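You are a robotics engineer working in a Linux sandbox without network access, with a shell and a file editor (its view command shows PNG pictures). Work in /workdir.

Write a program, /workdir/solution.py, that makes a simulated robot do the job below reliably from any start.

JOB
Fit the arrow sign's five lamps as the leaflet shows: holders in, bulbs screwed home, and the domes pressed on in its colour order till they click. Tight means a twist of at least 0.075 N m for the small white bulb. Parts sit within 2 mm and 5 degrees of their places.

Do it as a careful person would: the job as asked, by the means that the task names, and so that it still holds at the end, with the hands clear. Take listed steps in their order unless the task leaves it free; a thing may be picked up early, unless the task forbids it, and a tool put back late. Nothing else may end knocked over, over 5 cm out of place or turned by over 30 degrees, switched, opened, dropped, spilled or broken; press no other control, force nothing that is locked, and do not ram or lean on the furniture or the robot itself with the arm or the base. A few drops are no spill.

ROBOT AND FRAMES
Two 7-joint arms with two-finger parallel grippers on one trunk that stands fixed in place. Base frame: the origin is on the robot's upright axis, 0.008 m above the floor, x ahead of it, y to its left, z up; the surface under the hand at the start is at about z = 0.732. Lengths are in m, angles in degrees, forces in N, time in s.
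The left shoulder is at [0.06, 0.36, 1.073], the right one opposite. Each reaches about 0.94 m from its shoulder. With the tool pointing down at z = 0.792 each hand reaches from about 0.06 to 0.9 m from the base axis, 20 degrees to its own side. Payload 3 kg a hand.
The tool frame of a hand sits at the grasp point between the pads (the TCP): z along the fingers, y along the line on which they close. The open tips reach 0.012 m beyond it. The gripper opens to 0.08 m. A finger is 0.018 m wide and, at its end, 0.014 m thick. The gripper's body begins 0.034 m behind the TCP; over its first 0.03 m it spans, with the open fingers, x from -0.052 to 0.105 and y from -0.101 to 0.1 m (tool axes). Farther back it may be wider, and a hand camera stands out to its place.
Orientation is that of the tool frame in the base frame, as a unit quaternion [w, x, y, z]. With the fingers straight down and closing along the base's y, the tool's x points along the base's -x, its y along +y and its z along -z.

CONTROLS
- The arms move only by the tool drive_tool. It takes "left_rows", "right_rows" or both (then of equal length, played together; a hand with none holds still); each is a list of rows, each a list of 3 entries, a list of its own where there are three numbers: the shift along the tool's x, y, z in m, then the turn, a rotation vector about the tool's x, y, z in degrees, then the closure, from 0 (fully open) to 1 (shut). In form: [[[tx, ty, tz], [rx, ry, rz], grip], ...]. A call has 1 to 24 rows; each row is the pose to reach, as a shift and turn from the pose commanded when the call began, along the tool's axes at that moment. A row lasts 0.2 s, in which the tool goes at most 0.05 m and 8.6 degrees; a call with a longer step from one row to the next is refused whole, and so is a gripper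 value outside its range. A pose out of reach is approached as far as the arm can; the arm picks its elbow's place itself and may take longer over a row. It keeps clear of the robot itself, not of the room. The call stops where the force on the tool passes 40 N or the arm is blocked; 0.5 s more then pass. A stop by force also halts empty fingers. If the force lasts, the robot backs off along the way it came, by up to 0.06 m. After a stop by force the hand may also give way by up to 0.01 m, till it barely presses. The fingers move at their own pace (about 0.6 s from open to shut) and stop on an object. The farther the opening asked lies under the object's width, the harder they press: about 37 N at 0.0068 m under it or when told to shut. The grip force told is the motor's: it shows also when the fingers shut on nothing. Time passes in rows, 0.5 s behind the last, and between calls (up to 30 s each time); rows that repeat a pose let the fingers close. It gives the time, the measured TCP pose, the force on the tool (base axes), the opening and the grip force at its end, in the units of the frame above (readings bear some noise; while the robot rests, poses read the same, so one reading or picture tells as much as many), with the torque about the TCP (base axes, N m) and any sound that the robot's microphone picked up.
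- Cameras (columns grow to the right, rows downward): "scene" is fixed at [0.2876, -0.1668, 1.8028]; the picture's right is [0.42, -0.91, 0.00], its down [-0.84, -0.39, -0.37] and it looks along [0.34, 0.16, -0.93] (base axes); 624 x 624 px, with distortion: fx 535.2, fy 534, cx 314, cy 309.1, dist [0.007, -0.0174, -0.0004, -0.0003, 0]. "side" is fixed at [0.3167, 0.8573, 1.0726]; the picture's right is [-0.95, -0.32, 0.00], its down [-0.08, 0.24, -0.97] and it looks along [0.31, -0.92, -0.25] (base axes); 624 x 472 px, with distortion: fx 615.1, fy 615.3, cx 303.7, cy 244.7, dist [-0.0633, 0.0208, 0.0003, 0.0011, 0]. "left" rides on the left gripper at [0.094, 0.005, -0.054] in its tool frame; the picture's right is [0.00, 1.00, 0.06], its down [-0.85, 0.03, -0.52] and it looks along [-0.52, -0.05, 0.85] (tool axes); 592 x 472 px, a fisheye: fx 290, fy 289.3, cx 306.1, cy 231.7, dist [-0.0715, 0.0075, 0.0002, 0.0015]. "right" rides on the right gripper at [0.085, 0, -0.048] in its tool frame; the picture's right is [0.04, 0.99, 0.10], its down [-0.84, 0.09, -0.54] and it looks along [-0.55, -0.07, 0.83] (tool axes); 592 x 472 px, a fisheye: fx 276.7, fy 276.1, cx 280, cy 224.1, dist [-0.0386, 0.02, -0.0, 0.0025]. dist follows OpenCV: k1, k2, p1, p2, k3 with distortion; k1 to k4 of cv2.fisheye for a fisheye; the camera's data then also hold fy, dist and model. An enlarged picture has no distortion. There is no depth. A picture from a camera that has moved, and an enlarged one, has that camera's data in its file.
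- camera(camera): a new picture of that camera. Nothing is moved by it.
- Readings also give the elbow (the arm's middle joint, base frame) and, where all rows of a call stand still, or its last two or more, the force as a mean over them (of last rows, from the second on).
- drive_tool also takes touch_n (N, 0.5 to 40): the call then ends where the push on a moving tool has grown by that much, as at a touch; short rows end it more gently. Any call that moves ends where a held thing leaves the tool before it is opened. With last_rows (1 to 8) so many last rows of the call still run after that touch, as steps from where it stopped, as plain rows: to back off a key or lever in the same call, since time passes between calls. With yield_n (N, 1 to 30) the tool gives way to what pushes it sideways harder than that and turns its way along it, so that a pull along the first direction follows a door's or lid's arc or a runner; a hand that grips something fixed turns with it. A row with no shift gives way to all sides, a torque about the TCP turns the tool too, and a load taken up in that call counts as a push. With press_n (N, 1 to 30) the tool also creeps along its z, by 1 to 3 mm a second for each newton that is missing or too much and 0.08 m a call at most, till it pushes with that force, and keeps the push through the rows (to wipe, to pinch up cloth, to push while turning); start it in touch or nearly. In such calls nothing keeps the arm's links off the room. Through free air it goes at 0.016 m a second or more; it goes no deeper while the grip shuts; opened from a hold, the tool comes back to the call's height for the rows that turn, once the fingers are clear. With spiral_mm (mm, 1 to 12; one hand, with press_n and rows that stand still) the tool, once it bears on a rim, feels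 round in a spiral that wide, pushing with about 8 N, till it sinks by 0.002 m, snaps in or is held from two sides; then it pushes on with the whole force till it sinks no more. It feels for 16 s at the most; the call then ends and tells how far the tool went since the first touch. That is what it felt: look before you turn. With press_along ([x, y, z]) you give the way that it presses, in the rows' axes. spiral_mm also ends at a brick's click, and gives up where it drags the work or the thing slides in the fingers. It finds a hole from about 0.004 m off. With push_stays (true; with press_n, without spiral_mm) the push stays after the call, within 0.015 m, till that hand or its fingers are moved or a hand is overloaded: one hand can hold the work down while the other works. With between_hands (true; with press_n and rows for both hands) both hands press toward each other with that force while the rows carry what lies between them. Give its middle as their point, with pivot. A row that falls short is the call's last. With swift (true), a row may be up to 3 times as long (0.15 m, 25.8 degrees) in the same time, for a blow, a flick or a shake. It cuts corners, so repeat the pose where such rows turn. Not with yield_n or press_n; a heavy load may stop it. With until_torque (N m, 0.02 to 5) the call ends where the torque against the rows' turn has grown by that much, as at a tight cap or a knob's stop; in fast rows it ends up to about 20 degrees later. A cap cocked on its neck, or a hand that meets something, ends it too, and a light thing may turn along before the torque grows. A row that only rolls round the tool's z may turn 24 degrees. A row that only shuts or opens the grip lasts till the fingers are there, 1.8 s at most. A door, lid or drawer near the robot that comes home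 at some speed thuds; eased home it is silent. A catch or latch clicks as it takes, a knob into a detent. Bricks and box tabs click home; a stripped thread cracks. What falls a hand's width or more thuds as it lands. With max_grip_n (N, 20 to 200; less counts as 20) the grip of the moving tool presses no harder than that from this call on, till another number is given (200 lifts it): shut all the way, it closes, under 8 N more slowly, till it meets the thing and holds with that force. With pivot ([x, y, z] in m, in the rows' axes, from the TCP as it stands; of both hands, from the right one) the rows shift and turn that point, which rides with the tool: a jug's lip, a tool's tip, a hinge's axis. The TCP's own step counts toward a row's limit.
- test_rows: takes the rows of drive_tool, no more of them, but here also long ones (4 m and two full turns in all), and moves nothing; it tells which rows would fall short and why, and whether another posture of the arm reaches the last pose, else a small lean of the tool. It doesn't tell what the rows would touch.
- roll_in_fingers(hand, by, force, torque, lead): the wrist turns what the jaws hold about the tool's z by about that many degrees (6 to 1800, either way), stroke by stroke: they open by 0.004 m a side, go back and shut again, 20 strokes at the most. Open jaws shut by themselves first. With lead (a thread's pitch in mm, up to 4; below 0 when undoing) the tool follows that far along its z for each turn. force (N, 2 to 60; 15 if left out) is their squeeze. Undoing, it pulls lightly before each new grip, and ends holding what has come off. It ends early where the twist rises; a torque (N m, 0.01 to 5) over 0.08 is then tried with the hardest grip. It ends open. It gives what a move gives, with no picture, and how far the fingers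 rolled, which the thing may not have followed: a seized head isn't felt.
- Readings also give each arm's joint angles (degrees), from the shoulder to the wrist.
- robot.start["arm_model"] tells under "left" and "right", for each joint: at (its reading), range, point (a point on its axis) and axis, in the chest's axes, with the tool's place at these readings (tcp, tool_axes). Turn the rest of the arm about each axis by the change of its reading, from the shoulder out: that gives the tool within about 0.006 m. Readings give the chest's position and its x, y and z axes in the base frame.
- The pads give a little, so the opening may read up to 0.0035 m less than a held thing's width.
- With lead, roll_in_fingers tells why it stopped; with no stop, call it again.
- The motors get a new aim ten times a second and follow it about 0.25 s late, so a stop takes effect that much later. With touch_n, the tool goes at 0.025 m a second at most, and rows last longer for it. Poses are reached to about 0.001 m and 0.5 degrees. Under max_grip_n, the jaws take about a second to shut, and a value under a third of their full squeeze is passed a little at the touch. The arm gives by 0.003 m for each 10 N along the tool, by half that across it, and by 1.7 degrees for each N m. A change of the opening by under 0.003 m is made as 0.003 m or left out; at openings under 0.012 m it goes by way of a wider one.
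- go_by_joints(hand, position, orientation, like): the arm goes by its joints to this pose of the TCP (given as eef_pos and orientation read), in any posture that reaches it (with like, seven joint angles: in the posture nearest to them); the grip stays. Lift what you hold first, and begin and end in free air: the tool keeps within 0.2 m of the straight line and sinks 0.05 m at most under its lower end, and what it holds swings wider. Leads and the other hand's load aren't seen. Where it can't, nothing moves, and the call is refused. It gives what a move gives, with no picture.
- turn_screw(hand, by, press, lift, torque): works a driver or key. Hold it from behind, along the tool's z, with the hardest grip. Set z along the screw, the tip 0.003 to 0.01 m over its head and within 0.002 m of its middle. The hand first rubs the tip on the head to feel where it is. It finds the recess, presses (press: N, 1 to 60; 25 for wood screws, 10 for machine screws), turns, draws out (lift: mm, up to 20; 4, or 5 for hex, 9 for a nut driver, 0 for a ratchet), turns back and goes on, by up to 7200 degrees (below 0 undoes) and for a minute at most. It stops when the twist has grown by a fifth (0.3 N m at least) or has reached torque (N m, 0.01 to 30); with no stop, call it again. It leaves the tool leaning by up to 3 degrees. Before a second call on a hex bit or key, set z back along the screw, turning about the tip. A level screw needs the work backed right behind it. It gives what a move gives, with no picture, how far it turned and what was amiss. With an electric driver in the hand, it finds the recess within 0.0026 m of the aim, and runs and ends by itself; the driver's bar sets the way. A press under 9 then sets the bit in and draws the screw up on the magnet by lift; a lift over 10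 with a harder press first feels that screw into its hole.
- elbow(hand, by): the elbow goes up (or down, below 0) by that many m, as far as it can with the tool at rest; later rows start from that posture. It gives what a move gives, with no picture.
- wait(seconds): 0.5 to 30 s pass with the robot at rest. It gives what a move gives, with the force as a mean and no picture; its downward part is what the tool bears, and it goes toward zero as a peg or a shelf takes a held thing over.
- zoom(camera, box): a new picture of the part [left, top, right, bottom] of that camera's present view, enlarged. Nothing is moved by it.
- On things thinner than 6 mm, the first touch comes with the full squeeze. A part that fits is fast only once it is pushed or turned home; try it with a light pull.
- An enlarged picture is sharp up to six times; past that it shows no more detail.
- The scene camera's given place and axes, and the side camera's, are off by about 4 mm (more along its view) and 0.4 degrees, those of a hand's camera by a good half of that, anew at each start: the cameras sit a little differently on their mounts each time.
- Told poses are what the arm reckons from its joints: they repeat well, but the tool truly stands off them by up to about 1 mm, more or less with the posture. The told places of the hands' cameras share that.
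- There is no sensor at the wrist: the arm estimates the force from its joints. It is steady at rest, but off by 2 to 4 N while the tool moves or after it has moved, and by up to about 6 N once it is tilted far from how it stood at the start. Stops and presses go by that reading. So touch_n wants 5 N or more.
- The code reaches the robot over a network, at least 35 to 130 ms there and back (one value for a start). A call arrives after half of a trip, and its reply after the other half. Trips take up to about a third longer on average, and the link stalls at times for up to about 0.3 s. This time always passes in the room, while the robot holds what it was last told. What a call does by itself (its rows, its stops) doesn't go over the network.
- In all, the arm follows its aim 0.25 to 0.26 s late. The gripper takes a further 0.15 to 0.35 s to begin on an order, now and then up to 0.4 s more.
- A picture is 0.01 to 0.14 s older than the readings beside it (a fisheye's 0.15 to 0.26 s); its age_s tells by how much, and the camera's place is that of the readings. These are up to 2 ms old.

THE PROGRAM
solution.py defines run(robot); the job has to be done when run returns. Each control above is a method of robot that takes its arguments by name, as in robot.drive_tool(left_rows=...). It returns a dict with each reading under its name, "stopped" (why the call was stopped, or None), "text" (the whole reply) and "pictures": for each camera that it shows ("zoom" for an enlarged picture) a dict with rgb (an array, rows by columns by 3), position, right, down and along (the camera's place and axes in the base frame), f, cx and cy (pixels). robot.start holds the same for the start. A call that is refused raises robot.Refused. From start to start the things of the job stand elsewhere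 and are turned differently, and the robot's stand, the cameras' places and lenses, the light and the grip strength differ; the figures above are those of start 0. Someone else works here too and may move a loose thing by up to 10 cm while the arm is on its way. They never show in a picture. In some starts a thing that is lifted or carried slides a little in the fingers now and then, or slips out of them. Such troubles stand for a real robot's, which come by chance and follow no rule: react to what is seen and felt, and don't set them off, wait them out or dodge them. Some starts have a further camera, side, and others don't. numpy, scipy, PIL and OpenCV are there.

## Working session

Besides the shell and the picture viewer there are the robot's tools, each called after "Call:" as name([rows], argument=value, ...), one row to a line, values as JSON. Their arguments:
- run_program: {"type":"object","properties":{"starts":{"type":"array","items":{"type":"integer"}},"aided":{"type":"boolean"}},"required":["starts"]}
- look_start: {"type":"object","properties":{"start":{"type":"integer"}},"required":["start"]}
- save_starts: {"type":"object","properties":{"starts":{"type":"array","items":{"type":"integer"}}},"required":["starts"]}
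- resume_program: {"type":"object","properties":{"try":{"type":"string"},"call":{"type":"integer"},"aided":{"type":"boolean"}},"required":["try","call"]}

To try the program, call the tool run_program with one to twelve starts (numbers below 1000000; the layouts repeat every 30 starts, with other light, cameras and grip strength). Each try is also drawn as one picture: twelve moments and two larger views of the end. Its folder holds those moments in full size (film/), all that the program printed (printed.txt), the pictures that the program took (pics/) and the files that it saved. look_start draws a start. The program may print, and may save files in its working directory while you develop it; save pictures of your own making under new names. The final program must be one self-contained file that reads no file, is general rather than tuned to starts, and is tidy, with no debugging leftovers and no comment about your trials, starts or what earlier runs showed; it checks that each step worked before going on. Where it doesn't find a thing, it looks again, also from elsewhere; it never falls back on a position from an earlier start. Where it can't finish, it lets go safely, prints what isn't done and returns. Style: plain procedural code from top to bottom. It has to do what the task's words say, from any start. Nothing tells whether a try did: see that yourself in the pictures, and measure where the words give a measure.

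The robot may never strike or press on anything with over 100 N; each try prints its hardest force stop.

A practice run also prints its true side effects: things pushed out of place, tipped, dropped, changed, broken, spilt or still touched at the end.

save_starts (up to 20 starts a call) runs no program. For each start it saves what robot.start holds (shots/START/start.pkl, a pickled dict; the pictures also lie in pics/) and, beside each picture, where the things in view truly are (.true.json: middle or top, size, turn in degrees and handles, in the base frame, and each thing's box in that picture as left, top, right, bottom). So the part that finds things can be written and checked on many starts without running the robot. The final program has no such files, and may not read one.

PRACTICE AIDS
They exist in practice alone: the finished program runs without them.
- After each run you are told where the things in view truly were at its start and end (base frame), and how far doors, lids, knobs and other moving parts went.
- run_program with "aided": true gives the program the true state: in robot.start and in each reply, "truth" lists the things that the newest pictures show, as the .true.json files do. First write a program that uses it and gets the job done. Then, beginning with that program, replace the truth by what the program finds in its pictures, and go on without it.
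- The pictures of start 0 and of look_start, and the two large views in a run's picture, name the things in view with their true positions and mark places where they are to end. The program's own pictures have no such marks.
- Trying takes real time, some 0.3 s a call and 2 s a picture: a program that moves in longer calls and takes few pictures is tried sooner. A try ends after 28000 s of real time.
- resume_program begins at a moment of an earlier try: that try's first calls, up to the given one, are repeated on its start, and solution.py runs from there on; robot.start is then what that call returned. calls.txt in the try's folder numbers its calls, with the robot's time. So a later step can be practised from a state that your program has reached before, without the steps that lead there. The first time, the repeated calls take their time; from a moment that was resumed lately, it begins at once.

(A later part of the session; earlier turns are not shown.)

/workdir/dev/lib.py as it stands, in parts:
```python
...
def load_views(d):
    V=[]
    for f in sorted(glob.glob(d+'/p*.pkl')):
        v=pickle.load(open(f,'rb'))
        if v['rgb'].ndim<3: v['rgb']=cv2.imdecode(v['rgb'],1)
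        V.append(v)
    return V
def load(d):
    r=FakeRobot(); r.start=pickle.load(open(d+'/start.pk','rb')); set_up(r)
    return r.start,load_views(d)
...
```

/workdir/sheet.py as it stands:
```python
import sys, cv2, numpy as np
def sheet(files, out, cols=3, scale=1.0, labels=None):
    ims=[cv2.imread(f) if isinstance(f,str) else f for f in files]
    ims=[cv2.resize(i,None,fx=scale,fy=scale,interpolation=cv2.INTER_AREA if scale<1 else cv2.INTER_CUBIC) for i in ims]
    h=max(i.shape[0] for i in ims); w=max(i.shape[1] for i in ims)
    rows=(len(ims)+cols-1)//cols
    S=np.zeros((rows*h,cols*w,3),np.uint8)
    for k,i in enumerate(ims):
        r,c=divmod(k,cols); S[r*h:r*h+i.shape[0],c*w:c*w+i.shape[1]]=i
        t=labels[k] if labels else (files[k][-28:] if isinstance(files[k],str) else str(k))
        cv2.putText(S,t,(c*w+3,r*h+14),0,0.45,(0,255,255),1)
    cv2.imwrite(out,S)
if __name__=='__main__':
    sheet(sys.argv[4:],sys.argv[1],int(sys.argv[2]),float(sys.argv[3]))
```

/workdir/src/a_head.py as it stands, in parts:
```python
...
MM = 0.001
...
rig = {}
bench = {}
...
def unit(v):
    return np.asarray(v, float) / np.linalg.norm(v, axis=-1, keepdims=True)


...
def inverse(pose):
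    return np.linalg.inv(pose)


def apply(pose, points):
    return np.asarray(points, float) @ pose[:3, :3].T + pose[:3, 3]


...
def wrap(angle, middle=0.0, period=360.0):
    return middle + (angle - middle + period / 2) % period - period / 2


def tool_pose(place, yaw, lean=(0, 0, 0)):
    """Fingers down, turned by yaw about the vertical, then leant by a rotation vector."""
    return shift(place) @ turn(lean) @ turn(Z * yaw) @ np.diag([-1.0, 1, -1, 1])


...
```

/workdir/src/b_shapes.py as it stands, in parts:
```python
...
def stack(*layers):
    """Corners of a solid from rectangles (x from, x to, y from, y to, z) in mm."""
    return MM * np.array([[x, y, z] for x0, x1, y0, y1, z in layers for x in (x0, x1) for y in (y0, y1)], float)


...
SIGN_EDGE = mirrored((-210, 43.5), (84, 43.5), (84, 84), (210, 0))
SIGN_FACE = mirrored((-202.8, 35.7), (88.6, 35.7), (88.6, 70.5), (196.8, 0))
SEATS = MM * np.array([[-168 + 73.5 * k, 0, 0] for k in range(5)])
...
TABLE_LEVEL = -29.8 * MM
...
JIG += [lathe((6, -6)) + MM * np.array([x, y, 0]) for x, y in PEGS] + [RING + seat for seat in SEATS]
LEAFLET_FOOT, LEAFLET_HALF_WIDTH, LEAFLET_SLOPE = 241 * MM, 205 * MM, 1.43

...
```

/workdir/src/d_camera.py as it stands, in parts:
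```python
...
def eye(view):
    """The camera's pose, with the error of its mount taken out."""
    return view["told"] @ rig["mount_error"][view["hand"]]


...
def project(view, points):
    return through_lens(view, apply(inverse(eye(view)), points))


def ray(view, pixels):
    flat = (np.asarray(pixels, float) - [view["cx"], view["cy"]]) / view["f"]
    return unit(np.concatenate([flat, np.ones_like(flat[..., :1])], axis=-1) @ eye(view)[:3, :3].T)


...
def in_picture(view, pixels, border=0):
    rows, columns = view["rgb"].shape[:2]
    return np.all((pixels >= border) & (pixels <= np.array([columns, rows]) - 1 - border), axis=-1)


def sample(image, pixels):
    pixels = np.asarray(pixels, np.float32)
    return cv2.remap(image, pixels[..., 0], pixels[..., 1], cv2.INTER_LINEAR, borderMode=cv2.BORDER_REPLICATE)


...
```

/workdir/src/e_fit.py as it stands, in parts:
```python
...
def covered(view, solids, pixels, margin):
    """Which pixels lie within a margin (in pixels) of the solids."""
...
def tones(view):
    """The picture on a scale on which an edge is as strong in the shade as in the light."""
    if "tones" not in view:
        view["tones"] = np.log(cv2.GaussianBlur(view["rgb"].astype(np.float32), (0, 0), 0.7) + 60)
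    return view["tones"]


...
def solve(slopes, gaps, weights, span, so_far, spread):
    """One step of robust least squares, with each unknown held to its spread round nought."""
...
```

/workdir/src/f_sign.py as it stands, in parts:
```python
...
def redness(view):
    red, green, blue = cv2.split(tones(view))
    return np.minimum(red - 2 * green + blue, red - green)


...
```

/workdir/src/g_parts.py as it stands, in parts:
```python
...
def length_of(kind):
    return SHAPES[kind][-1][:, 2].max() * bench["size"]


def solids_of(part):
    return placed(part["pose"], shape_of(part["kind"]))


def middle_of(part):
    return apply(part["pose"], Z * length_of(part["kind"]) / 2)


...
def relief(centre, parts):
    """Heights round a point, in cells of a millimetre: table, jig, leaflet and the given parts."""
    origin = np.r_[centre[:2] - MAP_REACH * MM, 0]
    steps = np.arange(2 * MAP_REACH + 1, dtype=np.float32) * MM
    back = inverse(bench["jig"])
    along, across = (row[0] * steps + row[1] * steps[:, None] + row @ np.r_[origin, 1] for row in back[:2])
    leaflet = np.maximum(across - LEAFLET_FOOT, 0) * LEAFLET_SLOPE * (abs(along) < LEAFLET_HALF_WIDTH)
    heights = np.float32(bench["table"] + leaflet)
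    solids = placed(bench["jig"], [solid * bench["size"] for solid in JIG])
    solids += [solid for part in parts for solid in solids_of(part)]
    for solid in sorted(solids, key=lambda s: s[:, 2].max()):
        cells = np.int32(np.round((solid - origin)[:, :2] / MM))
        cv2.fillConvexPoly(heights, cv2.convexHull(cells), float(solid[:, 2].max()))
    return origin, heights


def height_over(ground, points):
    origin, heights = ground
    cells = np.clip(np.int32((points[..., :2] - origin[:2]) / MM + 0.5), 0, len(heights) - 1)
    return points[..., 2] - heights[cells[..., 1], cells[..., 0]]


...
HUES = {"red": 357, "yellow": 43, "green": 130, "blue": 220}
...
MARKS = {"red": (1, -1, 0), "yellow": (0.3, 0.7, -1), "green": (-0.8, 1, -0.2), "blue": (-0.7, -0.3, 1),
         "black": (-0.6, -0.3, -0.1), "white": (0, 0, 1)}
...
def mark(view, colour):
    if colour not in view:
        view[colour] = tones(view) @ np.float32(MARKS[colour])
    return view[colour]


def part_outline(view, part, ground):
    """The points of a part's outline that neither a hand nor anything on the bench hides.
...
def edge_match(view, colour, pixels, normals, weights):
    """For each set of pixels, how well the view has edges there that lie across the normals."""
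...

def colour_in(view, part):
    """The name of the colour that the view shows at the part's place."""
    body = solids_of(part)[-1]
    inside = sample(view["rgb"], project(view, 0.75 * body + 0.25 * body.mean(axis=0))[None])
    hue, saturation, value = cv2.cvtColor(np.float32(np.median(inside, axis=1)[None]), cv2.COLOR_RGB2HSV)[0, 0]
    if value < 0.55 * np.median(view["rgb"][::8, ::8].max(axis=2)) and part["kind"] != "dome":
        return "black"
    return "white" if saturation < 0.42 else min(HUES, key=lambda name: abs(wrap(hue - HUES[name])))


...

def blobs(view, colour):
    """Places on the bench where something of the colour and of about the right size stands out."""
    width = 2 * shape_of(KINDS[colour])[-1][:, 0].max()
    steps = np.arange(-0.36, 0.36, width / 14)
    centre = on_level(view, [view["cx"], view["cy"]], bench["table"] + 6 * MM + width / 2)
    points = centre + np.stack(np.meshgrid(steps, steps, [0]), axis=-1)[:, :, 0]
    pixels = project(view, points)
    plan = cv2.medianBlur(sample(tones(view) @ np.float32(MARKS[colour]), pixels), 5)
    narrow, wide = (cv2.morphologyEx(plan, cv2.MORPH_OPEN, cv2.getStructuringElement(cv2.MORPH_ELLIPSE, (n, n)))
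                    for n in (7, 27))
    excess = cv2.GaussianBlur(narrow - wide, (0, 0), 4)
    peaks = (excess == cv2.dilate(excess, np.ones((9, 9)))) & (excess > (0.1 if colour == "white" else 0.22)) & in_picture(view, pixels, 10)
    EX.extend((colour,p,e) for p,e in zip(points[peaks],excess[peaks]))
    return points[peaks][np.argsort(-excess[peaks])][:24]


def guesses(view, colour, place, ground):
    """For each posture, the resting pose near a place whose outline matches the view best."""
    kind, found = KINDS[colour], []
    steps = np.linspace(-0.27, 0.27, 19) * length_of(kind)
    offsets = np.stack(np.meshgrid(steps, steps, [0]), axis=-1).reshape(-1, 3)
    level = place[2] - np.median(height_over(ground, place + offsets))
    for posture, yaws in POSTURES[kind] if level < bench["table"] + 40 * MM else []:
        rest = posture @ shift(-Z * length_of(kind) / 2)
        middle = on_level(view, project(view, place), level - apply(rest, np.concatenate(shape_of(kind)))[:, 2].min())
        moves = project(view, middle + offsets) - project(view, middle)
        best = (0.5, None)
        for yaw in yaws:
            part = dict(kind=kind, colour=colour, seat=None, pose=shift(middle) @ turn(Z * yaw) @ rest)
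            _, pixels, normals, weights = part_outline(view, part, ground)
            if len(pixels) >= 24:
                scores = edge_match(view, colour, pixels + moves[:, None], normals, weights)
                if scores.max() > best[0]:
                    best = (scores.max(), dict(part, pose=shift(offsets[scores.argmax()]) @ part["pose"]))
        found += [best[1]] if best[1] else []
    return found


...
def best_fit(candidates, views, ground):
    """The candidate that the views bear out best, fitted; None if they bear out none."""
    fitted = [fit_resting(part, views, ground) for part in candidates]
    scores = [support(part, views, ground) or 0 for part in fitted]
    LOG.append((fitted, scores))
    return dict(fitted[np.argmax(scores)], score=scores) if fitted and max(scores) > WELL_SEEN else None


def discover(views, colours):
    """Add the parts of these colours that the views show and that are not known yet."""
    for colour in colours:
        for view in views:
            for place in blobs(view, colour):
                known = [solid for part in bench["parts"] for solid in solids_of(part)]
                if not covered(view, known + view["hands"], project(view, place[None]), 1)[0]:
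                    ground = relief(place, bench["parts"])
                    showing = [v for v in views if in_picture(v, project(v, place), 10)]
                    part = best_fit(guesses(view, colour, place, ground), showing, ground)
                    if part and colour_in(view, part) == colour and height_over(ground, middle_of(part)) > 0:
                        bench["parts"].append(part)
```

View /workdir/tmp/a.png

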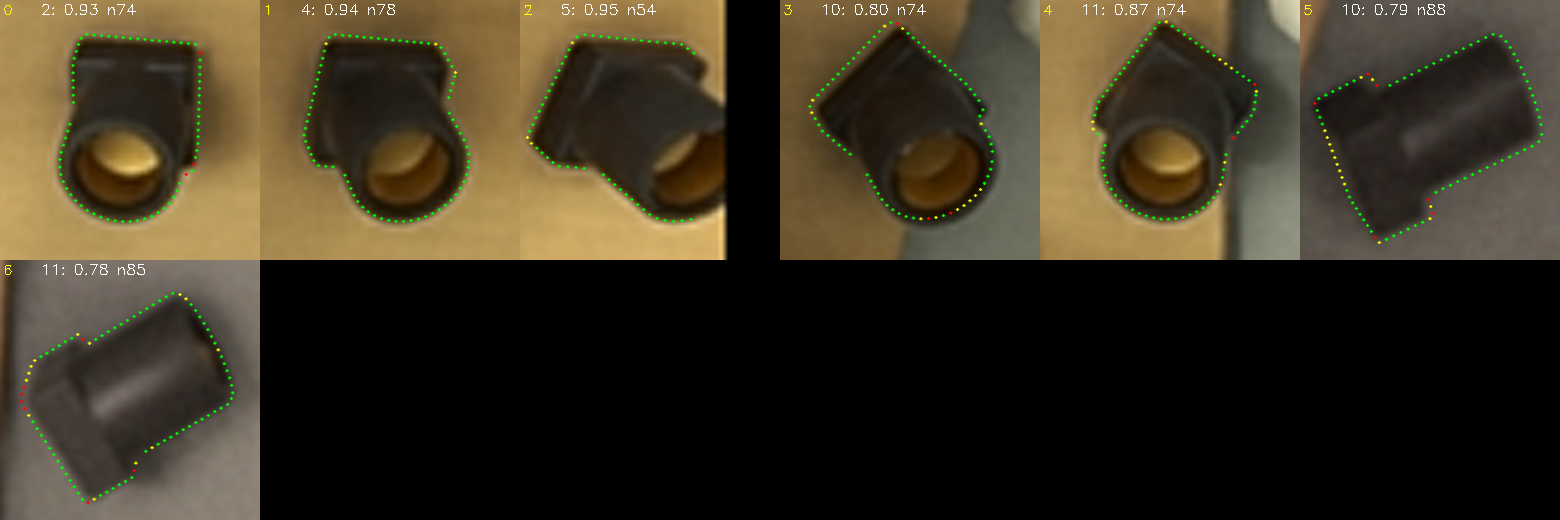

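```bash
cd /workdir && python3 - <<'E'
s=open('src/g_parts.py').read()
a=s.index("def colour_in"); b=s.index("def blobs")
s=s[:a]+'''def colour_name(rgb):
    hue, saturation, _ = cv2.cvtColor(np.float32([[rgb]]), cv2.COLOR_RGB2HSV)[0, 0]
    return "white" if saturation < 0.42 else min(HUES, key=lambda name: abs(wrap(hue - HUES[name])))


def has_colour(view, points, colour):
    rgb = np.median(sample(view["rgb"], project(view, points)[None])[0], axis=0)
    dark = rgb.max() < 0.6 * np.median(view["rgb"][::8, ::8].max(axis=2))
    return dark if colour == "black" else colour_name(rgb) == colour and not (dark and colour == "white")


def support(part, views, ground):
    """How well the views show the part's outline (0 to 1); None if none shows enough of its place."""
    scores, middle = [], middle_of(part)
    for view in views:
        if in_picture(view, project(view, np.concatenate(solids_of(part)))).mean() > 0.8:
            _, pixels, normals, weights = part_outline(view, part, ground)
            play = project(view, middle + grid(1.5 * MM, 7) @ eye(view)[:3, :3].T) - project(view, middle)
            if len(pixels) >= 24:
                scores.append(edge_match(view, part["colour"], pixels + play[:, None], normals, weights).max())
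    return np.mean(scores) if scores else None


'''+s[b:]
s=s.replace('''    steps = np.linspace(-0.27, 0.27, 19) * length_of(kind)
    offsets = np.stack(np.meshgrid(steps, steps, [0]), axis=-1).reshape(-1, 3)
''','''    offsets = grid(0.27 * length_of(kind), 19)
''')
s=s.replace('''                if not covered(view, known + view["hands"], project(view, place[None]), 1)[0]:
                    ground = relief(place, bench["parts"])
                    showing = [v for v in views if in_picture(v, project(v, place), 10)]
                    part = best_fit(guesses(view, colour, place, ground), showing, ground)
                    if part and colour_in(view, part) == colour and height_over(ground, middle_of(part)) > 0:
                        bench["parts"].append(part)
''','''                if (has_colour(view, place + grid(7 * MM, 7), colour)
                        and not covered(view, known + view["hands"], project(view, place[None]), 1)[0]):
                    ground = relief(place, bench["parts"])
                    showing = [v for v in views if in_picture(v, project(v, place), 10)]
                    part = best_fit(guesses(view, colour, place, ground), showing, ground)
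                    if part and height_over(ground, middle_of(part)) > 0:
                        bench["parts"].append(part)
''')
s=s.replace("sample(tones(view) @ np.float32(MARKS[colour]), pixels)","sample(mark(view, colour), pixels)")
open('src/g_parts.py','w').write(s)
s=open('src/a_head.py').read()
s=s.replace('''def tool_pose(''','''def grid(reach, count):
    """Level points in a square round the origin."""
    steps = np.linspace(-reach, reach, count)
    return np.stack(np.meshgrid(steps, steps, [0]), axis=-1).reshape(-1, 3)


def tool_pose(''')
open('src/a_head.py','w').write(s)
E
cat > src/h_leaflet.py <<'E'
# ---------------------------------------------------------------- the leaflet

def colours_on_leaflet(view):
    """The domes' colours from the arrow's tail to its point, as its drawing from above has them; or None."""
    slope, cell = unit([0, 1, LEAFLET_SLOPE]), 0.5 * MM
    along, up = np.meshgrid(np.arange(-0.26, 0.26, cell), np.arange(-0.02, 0.32, cell))
    foot = [0, LEAFLET_FOOT, TABLE_LEVEL * bench["size"]]
    page = sample(view["rgb"], project(view, apply(bench["jig"], foot + along[..., None] * X + up[..., None] * slope)))
    rim = cv2.GaussianBlur(redness(dict(rgb=page)), (0, 0), 2)
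    strong = np.uint8(cv2.cvtColor(page, cv2.COLOR_RGB2HSV)[..., 1] > 125)
    strong = cv2.erode(strong, cv2.getStructuringElement(cv2.MORPH_ELLIPSE, (13, 13)))
    count, labels, _, centres = cv2.connectedComponentsWithStats(strong)
    discs, best = centres[1:] @ [1, 1j], (0.12, None)
    seats, edge, face = (points[:, :2] @ [1, 1j] for points in (SEATS, SIGN_EDGE, SIGN_FACE))
    for first in discs:
        for last in discs[abs(discs - first) > 60]:
            scale = (last - first) / (seats[-1] - seats[0])
            misses = abs(discs - (first + scale * (seats - seats[0]))[:, None])
            if misses.min(axis=1).max() < 0.04 * abs(last - first):
                levels = []
                for corners in ((edge + face) / 2, 2.5 * edge - 1.5 * face):
                    line = first + scale * (np.linspace(corners, np.roll(corners, 1), 12) - seats[0])
                    levels.append(sample(rim, np.dstack([line.real, line.imag])))
                score = np.percentile(levels[0] - levels[1], 30)
                LL.append((round(float(score),2), np.round((first+last)/4-260-20j), round(abs(last-first)/2)))
                if score > best[0]:
                    best = (score, [colour_name(np.median(page[labels == k + 1], axis=0)) for k in misses.argmin(axis=1)])
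    PG.append(page)
    return best[1]


E
cat > dev/t4.py <<'E'
exec(open('dev/lib.py').read())
PG=[]
for s in sys.argv[1:]:
    d=f'runs/010_start{s}'; st,V=load(d); b,rig['mount_error']=pickle.load(open(d+'/cal.pk','rb')); bench.update(b)
    bench.update(jig=bench['sign'],parts=[],table=bench['sign'][2,3]+TABLE_LEVEL*bench['size'])
    for k in (9,22):
        LL=[]; print(s,round(bench['size'],3),colours_on_leaflet(V[k]),[(a,complex(b),c) for a,b,c in sorted(LL,key=lambda l:-l[0])[:2]])
sheet([p[::-1,:,::-1].copy() for p in PG[1::2]],'tmp/a.png',4,.42)
E
python3 dev/t2.py 19 11 | cut -c1-70 & python3 dev/t4.py 5 30 1 2 11 13 14 19 25 28; wait
```

```text
5 0.981 ['yellow', 'red', 'blue', 'yellow', 'green'] [(0.19, (121+64j), 79), (-0.0, (-24+70j), 252)]
5 0.981 ['yellow', 'red', 'blue', 'yellow', 'green'] [(0.15, (120+64j), 79), (-0.0, (38+72j), 165)]
30 1.028 ['yellow', 'red', 'blue', 'yellow', 'green'] [(0.2, (126+65j), 82), (-0.0, (-24+71j), 259)]
30 1.028 ['yellow', 'red', 'blue', 'yellow', 'green'] [(0.2, (123+66j), 81), (-0.0, (38+75j), 170)]
1 1.026 ['yellow', 'red', 'blue', 'yellow', 'green'] [(0.21, (123+66j), 80), (-0.0, (-25+71j), 255)]
1 1.026 ['yellow', 'red', 'blue', 'yellow', 'green'] [(0.18, (122+66j), 80), (-0.0, (39+74j), 167)]
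2 1.013 ['yellow', 'red', 'green', 'yellow', 'blue'] [(0.13, (117+66j), 80), (-0.0, (38-5j), 371)]
2 1.013 ['yellow', 'red', 'green', 'yellow', 'blue'] [(0.27, (117+65j), 81), (0.0, (117+65j), 81)]
11 0.98 ['yellow', 'red', 'blue', 'yellow', 'green'] [(0.14, (124+64j), 80), (-0.0, (124+64j), 80)]
11 0.98 ['yellow', 'red', 'blue', 'yellow', 'green'] [(0.14, (122+64j), 80), (-0.0, (-26+69j), 255)]
13 0.987 ['yellow', 'red', 'green', 'yellow', 'blue'] [(0.13, (125+65j), 81), (-0.0, (-24+70j), 258)]
13 0.987 ['yellow', 'red', 'green', 'yellow', 'blue'] [(0.12, (122+64j), 81), (-0.0, (-27+69j), 259)]
14 0.98 ['yellow', 'red', 'blue', 'yellow', 'green'] [(0.13, (121+63j), 79), (-0.0, (-50-17j), 194)]
14 0.98 ['yellow', 'red', 'blue', 'yellow', 'green'] [(0.21, (119+63j), 79), (-0.0, (37+72j), 165)]
19 1.014 ['yellow', 'red', 'blue', 'yellow', 'green'] [(0.19, (130+65j), 84), (-0.0, (-24+71j), 267)]
19 1.014 ['yellow', 'red', 'blue', 'yellow', 'green'] [(0.15, (126+66j), 84), (-0.0, (-28+72j), 267)]
25 0.988 None [(0.11, (125+64j), 81), (-0.0, (41+73j), 168)]
25 0.988 ['yellow', 'red', 'blue', 'yellow', 'green'] [(0.16, (123+65j), 81), (-0.0, (-26+70j), 258)]
28 1.032 None [(0.11, (123+65j), 80), (-0.0, (-219-6j), 31)]
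28 1.032 ['yellow', 'red', 'blue', 'yellow', 'green'] [(0.15, (121+66j), 80), (-0.0, (-25+71j), 254)]
start 19 15 230 22.7
   false [(0.35, 'white'), (0.43, 'black')] ex {'red': 0.66, 'yellow':
start 11 15 240 27.1
   ok  white [-1.88 -0.02  0.51] 90 77 [0.81 0.73 0.81 0.47]
   false [(0.2, 'white'), (0.48, 'black')] ex {'red': 0.6, 'yellow': 0
```

View /workdir/tmp/a.png

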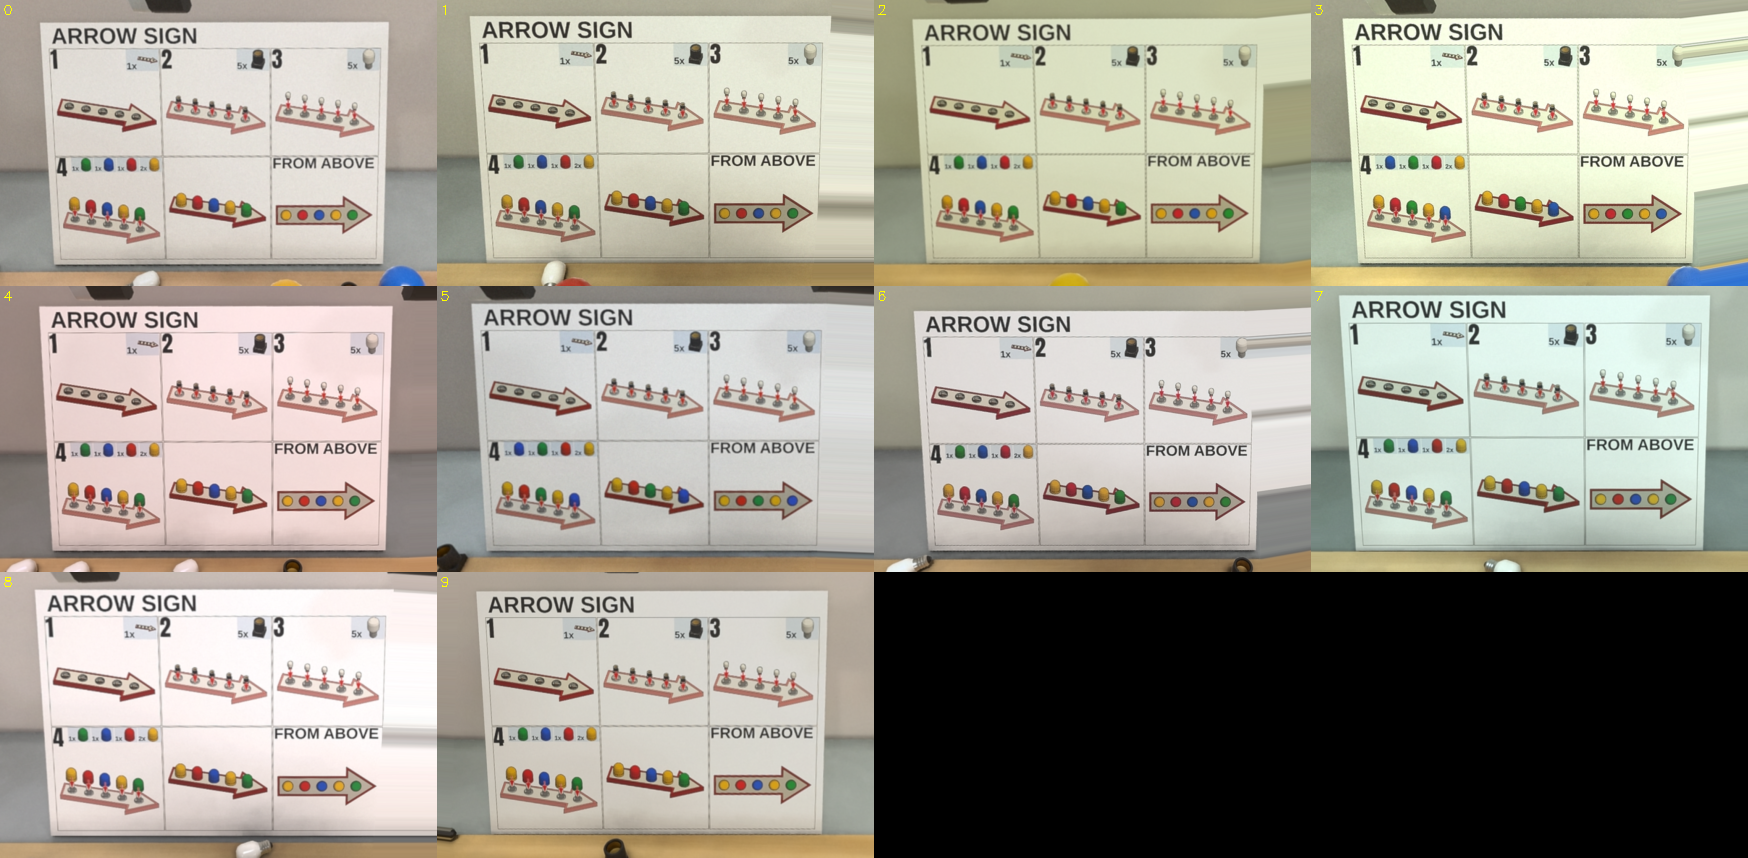

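```bash
cd /workdir && cat > src/h_leaflet.py <<'E'
# ---------------------------------------------------------------- the leaflet

def arrow_on_leaflet(view):
    """Find the leaflet's drawing of the sign from above: five discs within a red arrow.

    Returns their colours from the tail to the point and the ray to the middle one; or None.
    """
    slope, cell = unit([0, 1, LEAFLET_SLOPE]), 0.5 * MM
    along, up = np.meshgrid(np.arange(-0.28, 0.28, cell), np.arange(-0.03, 0.32, cell))
    foot = [0, bench["leaflet"], TABLE_LEVEL * bench["size"]]
    pixels = project(view, apply(bench["jig"], foot + along[..., None] * X + up[..., None] * slope))
    page = sample(view["rgb"], pixels)
    page = np.uint8(np.clip(page * (200 / np.median(page[100:-100, 200:-200], axis=(0, 1))), 0, 255))
    rim = cv2.GaussianBlur(redness(dict(rgb=page)), (0, 0), 2)
    strong = np.uint8(cv2.cvtColor(page, cv2.COLOR_RGB2HSV)[..., 1] > 115)
    strong = cv2.erode(strong, cv2.getStructuringElement(cv2.MORPH_ELLIPSE, (13, 13)))
    _, labels, _, centres = cv2.connectedComponentsWithStats(strong)
    discs, seats, edge, face = (points[:, :2] @ [1, 1j] for points in (centres[1:], SEATS, SIGN_EDGE, SIGN_FACE))
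    best, found = 0.04, None
    for first in discs:
        for last in discs[abs(discs - first) > 60]:
            scale = (last - first) / (seats[-1] - seats[0])
            misses = abs(discs - (first + scale * (seats - seats[0]))[:, None])
            if misses.min(axis=1).max() > 0.04 * abs(last - first):
                continue
            lines = [first + scale * (np.linspace(corners, np.roll(corners, 1), 12) - seats[0])
                     for corners in ((edge + face) / 2, 2.5 * edge - 1.5 * face)]
            on_rim, outside = (sample(rim, np.dstack([line.real, line.imag])) for line in lines)
            if np.percentile(on_rim - outside, 30) > best:
                best, masks = np.percentile(on_rim - outside, 30), [labels == k + 1 for k in misses.argmin(axis=1)]
                found = [colour_name(np.median(page[mask], axis=0)) for mask in masks], ray(view, pixels[masks[2]].mean(axis=0))
    return found


def crossing(origins, rays):
    """The point nearest to all the rays."""
    across = [np.eye(3) - np.outer(along, along) for along in rays]
    return np.linalg.solve(sum(across), sum(a @ origin for a, origin in zip(across, origins)))


E
sed -i 's/205 \* MM, 1.43/210 * MM, 1.73/' src/b_shapes.py; sed -i 's/across - LEAFLET_FOOT/across - bench["leaflet"]/' src/g_parts.py
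sed -i "s/bench.update(jig=/bench.update(leaflet=LEAFLET_FOOT,jig=/" dev/t[234].py
cat > dev/t4.py <<'E'
exec(open('dev/lib.py').read())
for s in sys.argv[1:]:
    d=f'runs/010_start{s}'; st,V=load(d); b,rig['mount_error']=pickle.load(open(d+'/cal.pk','rb')); bench.update(b)
    bench.update(leaflet=LEAFLET_FOOT,jig=bench['sign'],parts=[],table=bench['sign'][2,3]+TABLE_LEVEL*bench['size'])
    F=[arrow_on_leaflet(V[k]) for k in (9,22)]; p=crossing([eye(V[k])[:3,3] for k in (9,22)],[f[1] for f in F]); q=apply(inverse(bench['jig']),p)
    print(s,round(bench['size'],3),[''.join(c[0] for c in f[0]) for f in F],q/MM,(q[1]-(p[2]-bench['table'])/1.73)/MM,bench['sign'][:3,3]/MM)
E
python3 dev/t4.py 5 30 1 2 11 13 14 19 25 28
```

```text
5 0.981 ['yrbyg', 'yrbyg'] [119.34 274.66  25.72] 242.89480620065981 [629.   -47.42 777.82]
30 1.028 ['yrbyg', 'yrbyg'] [121.93 274.27  28.19] 240.26402687675073 [579.99 -70.19 762.94]
1 1.026 ['yrbyg', 'yrbyg'] [121.28 276.19  25.71] 243.65812518739043 [640.42 -72.21 760.88]
2 1.013 ['yrgyb', 'yrgyb'] [117.08 279.16  22.92] 248.4554988102241 [592.71 -49.09 772.9 ]
11 0.98 ['yrbyg', 'yrbyg'] [121.31 274.16  26.7 ] 241.85037305445974 [622.71 141.06 768.5 ]
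13 0.987 ['yrgyb', 'yrgyb'] [121.76 273.38  28.22] 240.06487864492297 [616.5   61.23 765.83]
14 0.98 ['yrbyg', 'yrbyg'] [118.31 273.73  26.17] 241.71650757709028 [ 588.71 -201.59  767.22]
19 1.014 ['yrbyg', 'yrbyg'] [125.45 273.22  29.58] 238.64612492427423 [597.01  55.18 769.95]
25 0.988 ['yrbyg', 'yrbyg'] [122.54 275.23  26.69] 242.77796583051708 [ 595.05 -133.67  764.93]
28 1.032 ['yrbyg', 'yrbyg'] [121.08 276.78  25.04] 244.53706579657842 [ 611.86 -107.66  770.71]
```

```bash
cd /workdir
python3 - <<'E'
exec(open('dev/lib.py').read())
ims=[];L=[]
for d in sorted(glob.glob('runs/00[5-9]_start0')):
    for k,v in enumerate(load_views(d)): ims.append(cv2.resize(v['rgb'][...,::-1],(220,220),interpolation=cv2.INTER_AREA)); L.append(d[5:8]+f'/{k}')
sheet(ims,'tmp/a.png',8,1,L)
E
```

```text
(no output)
```

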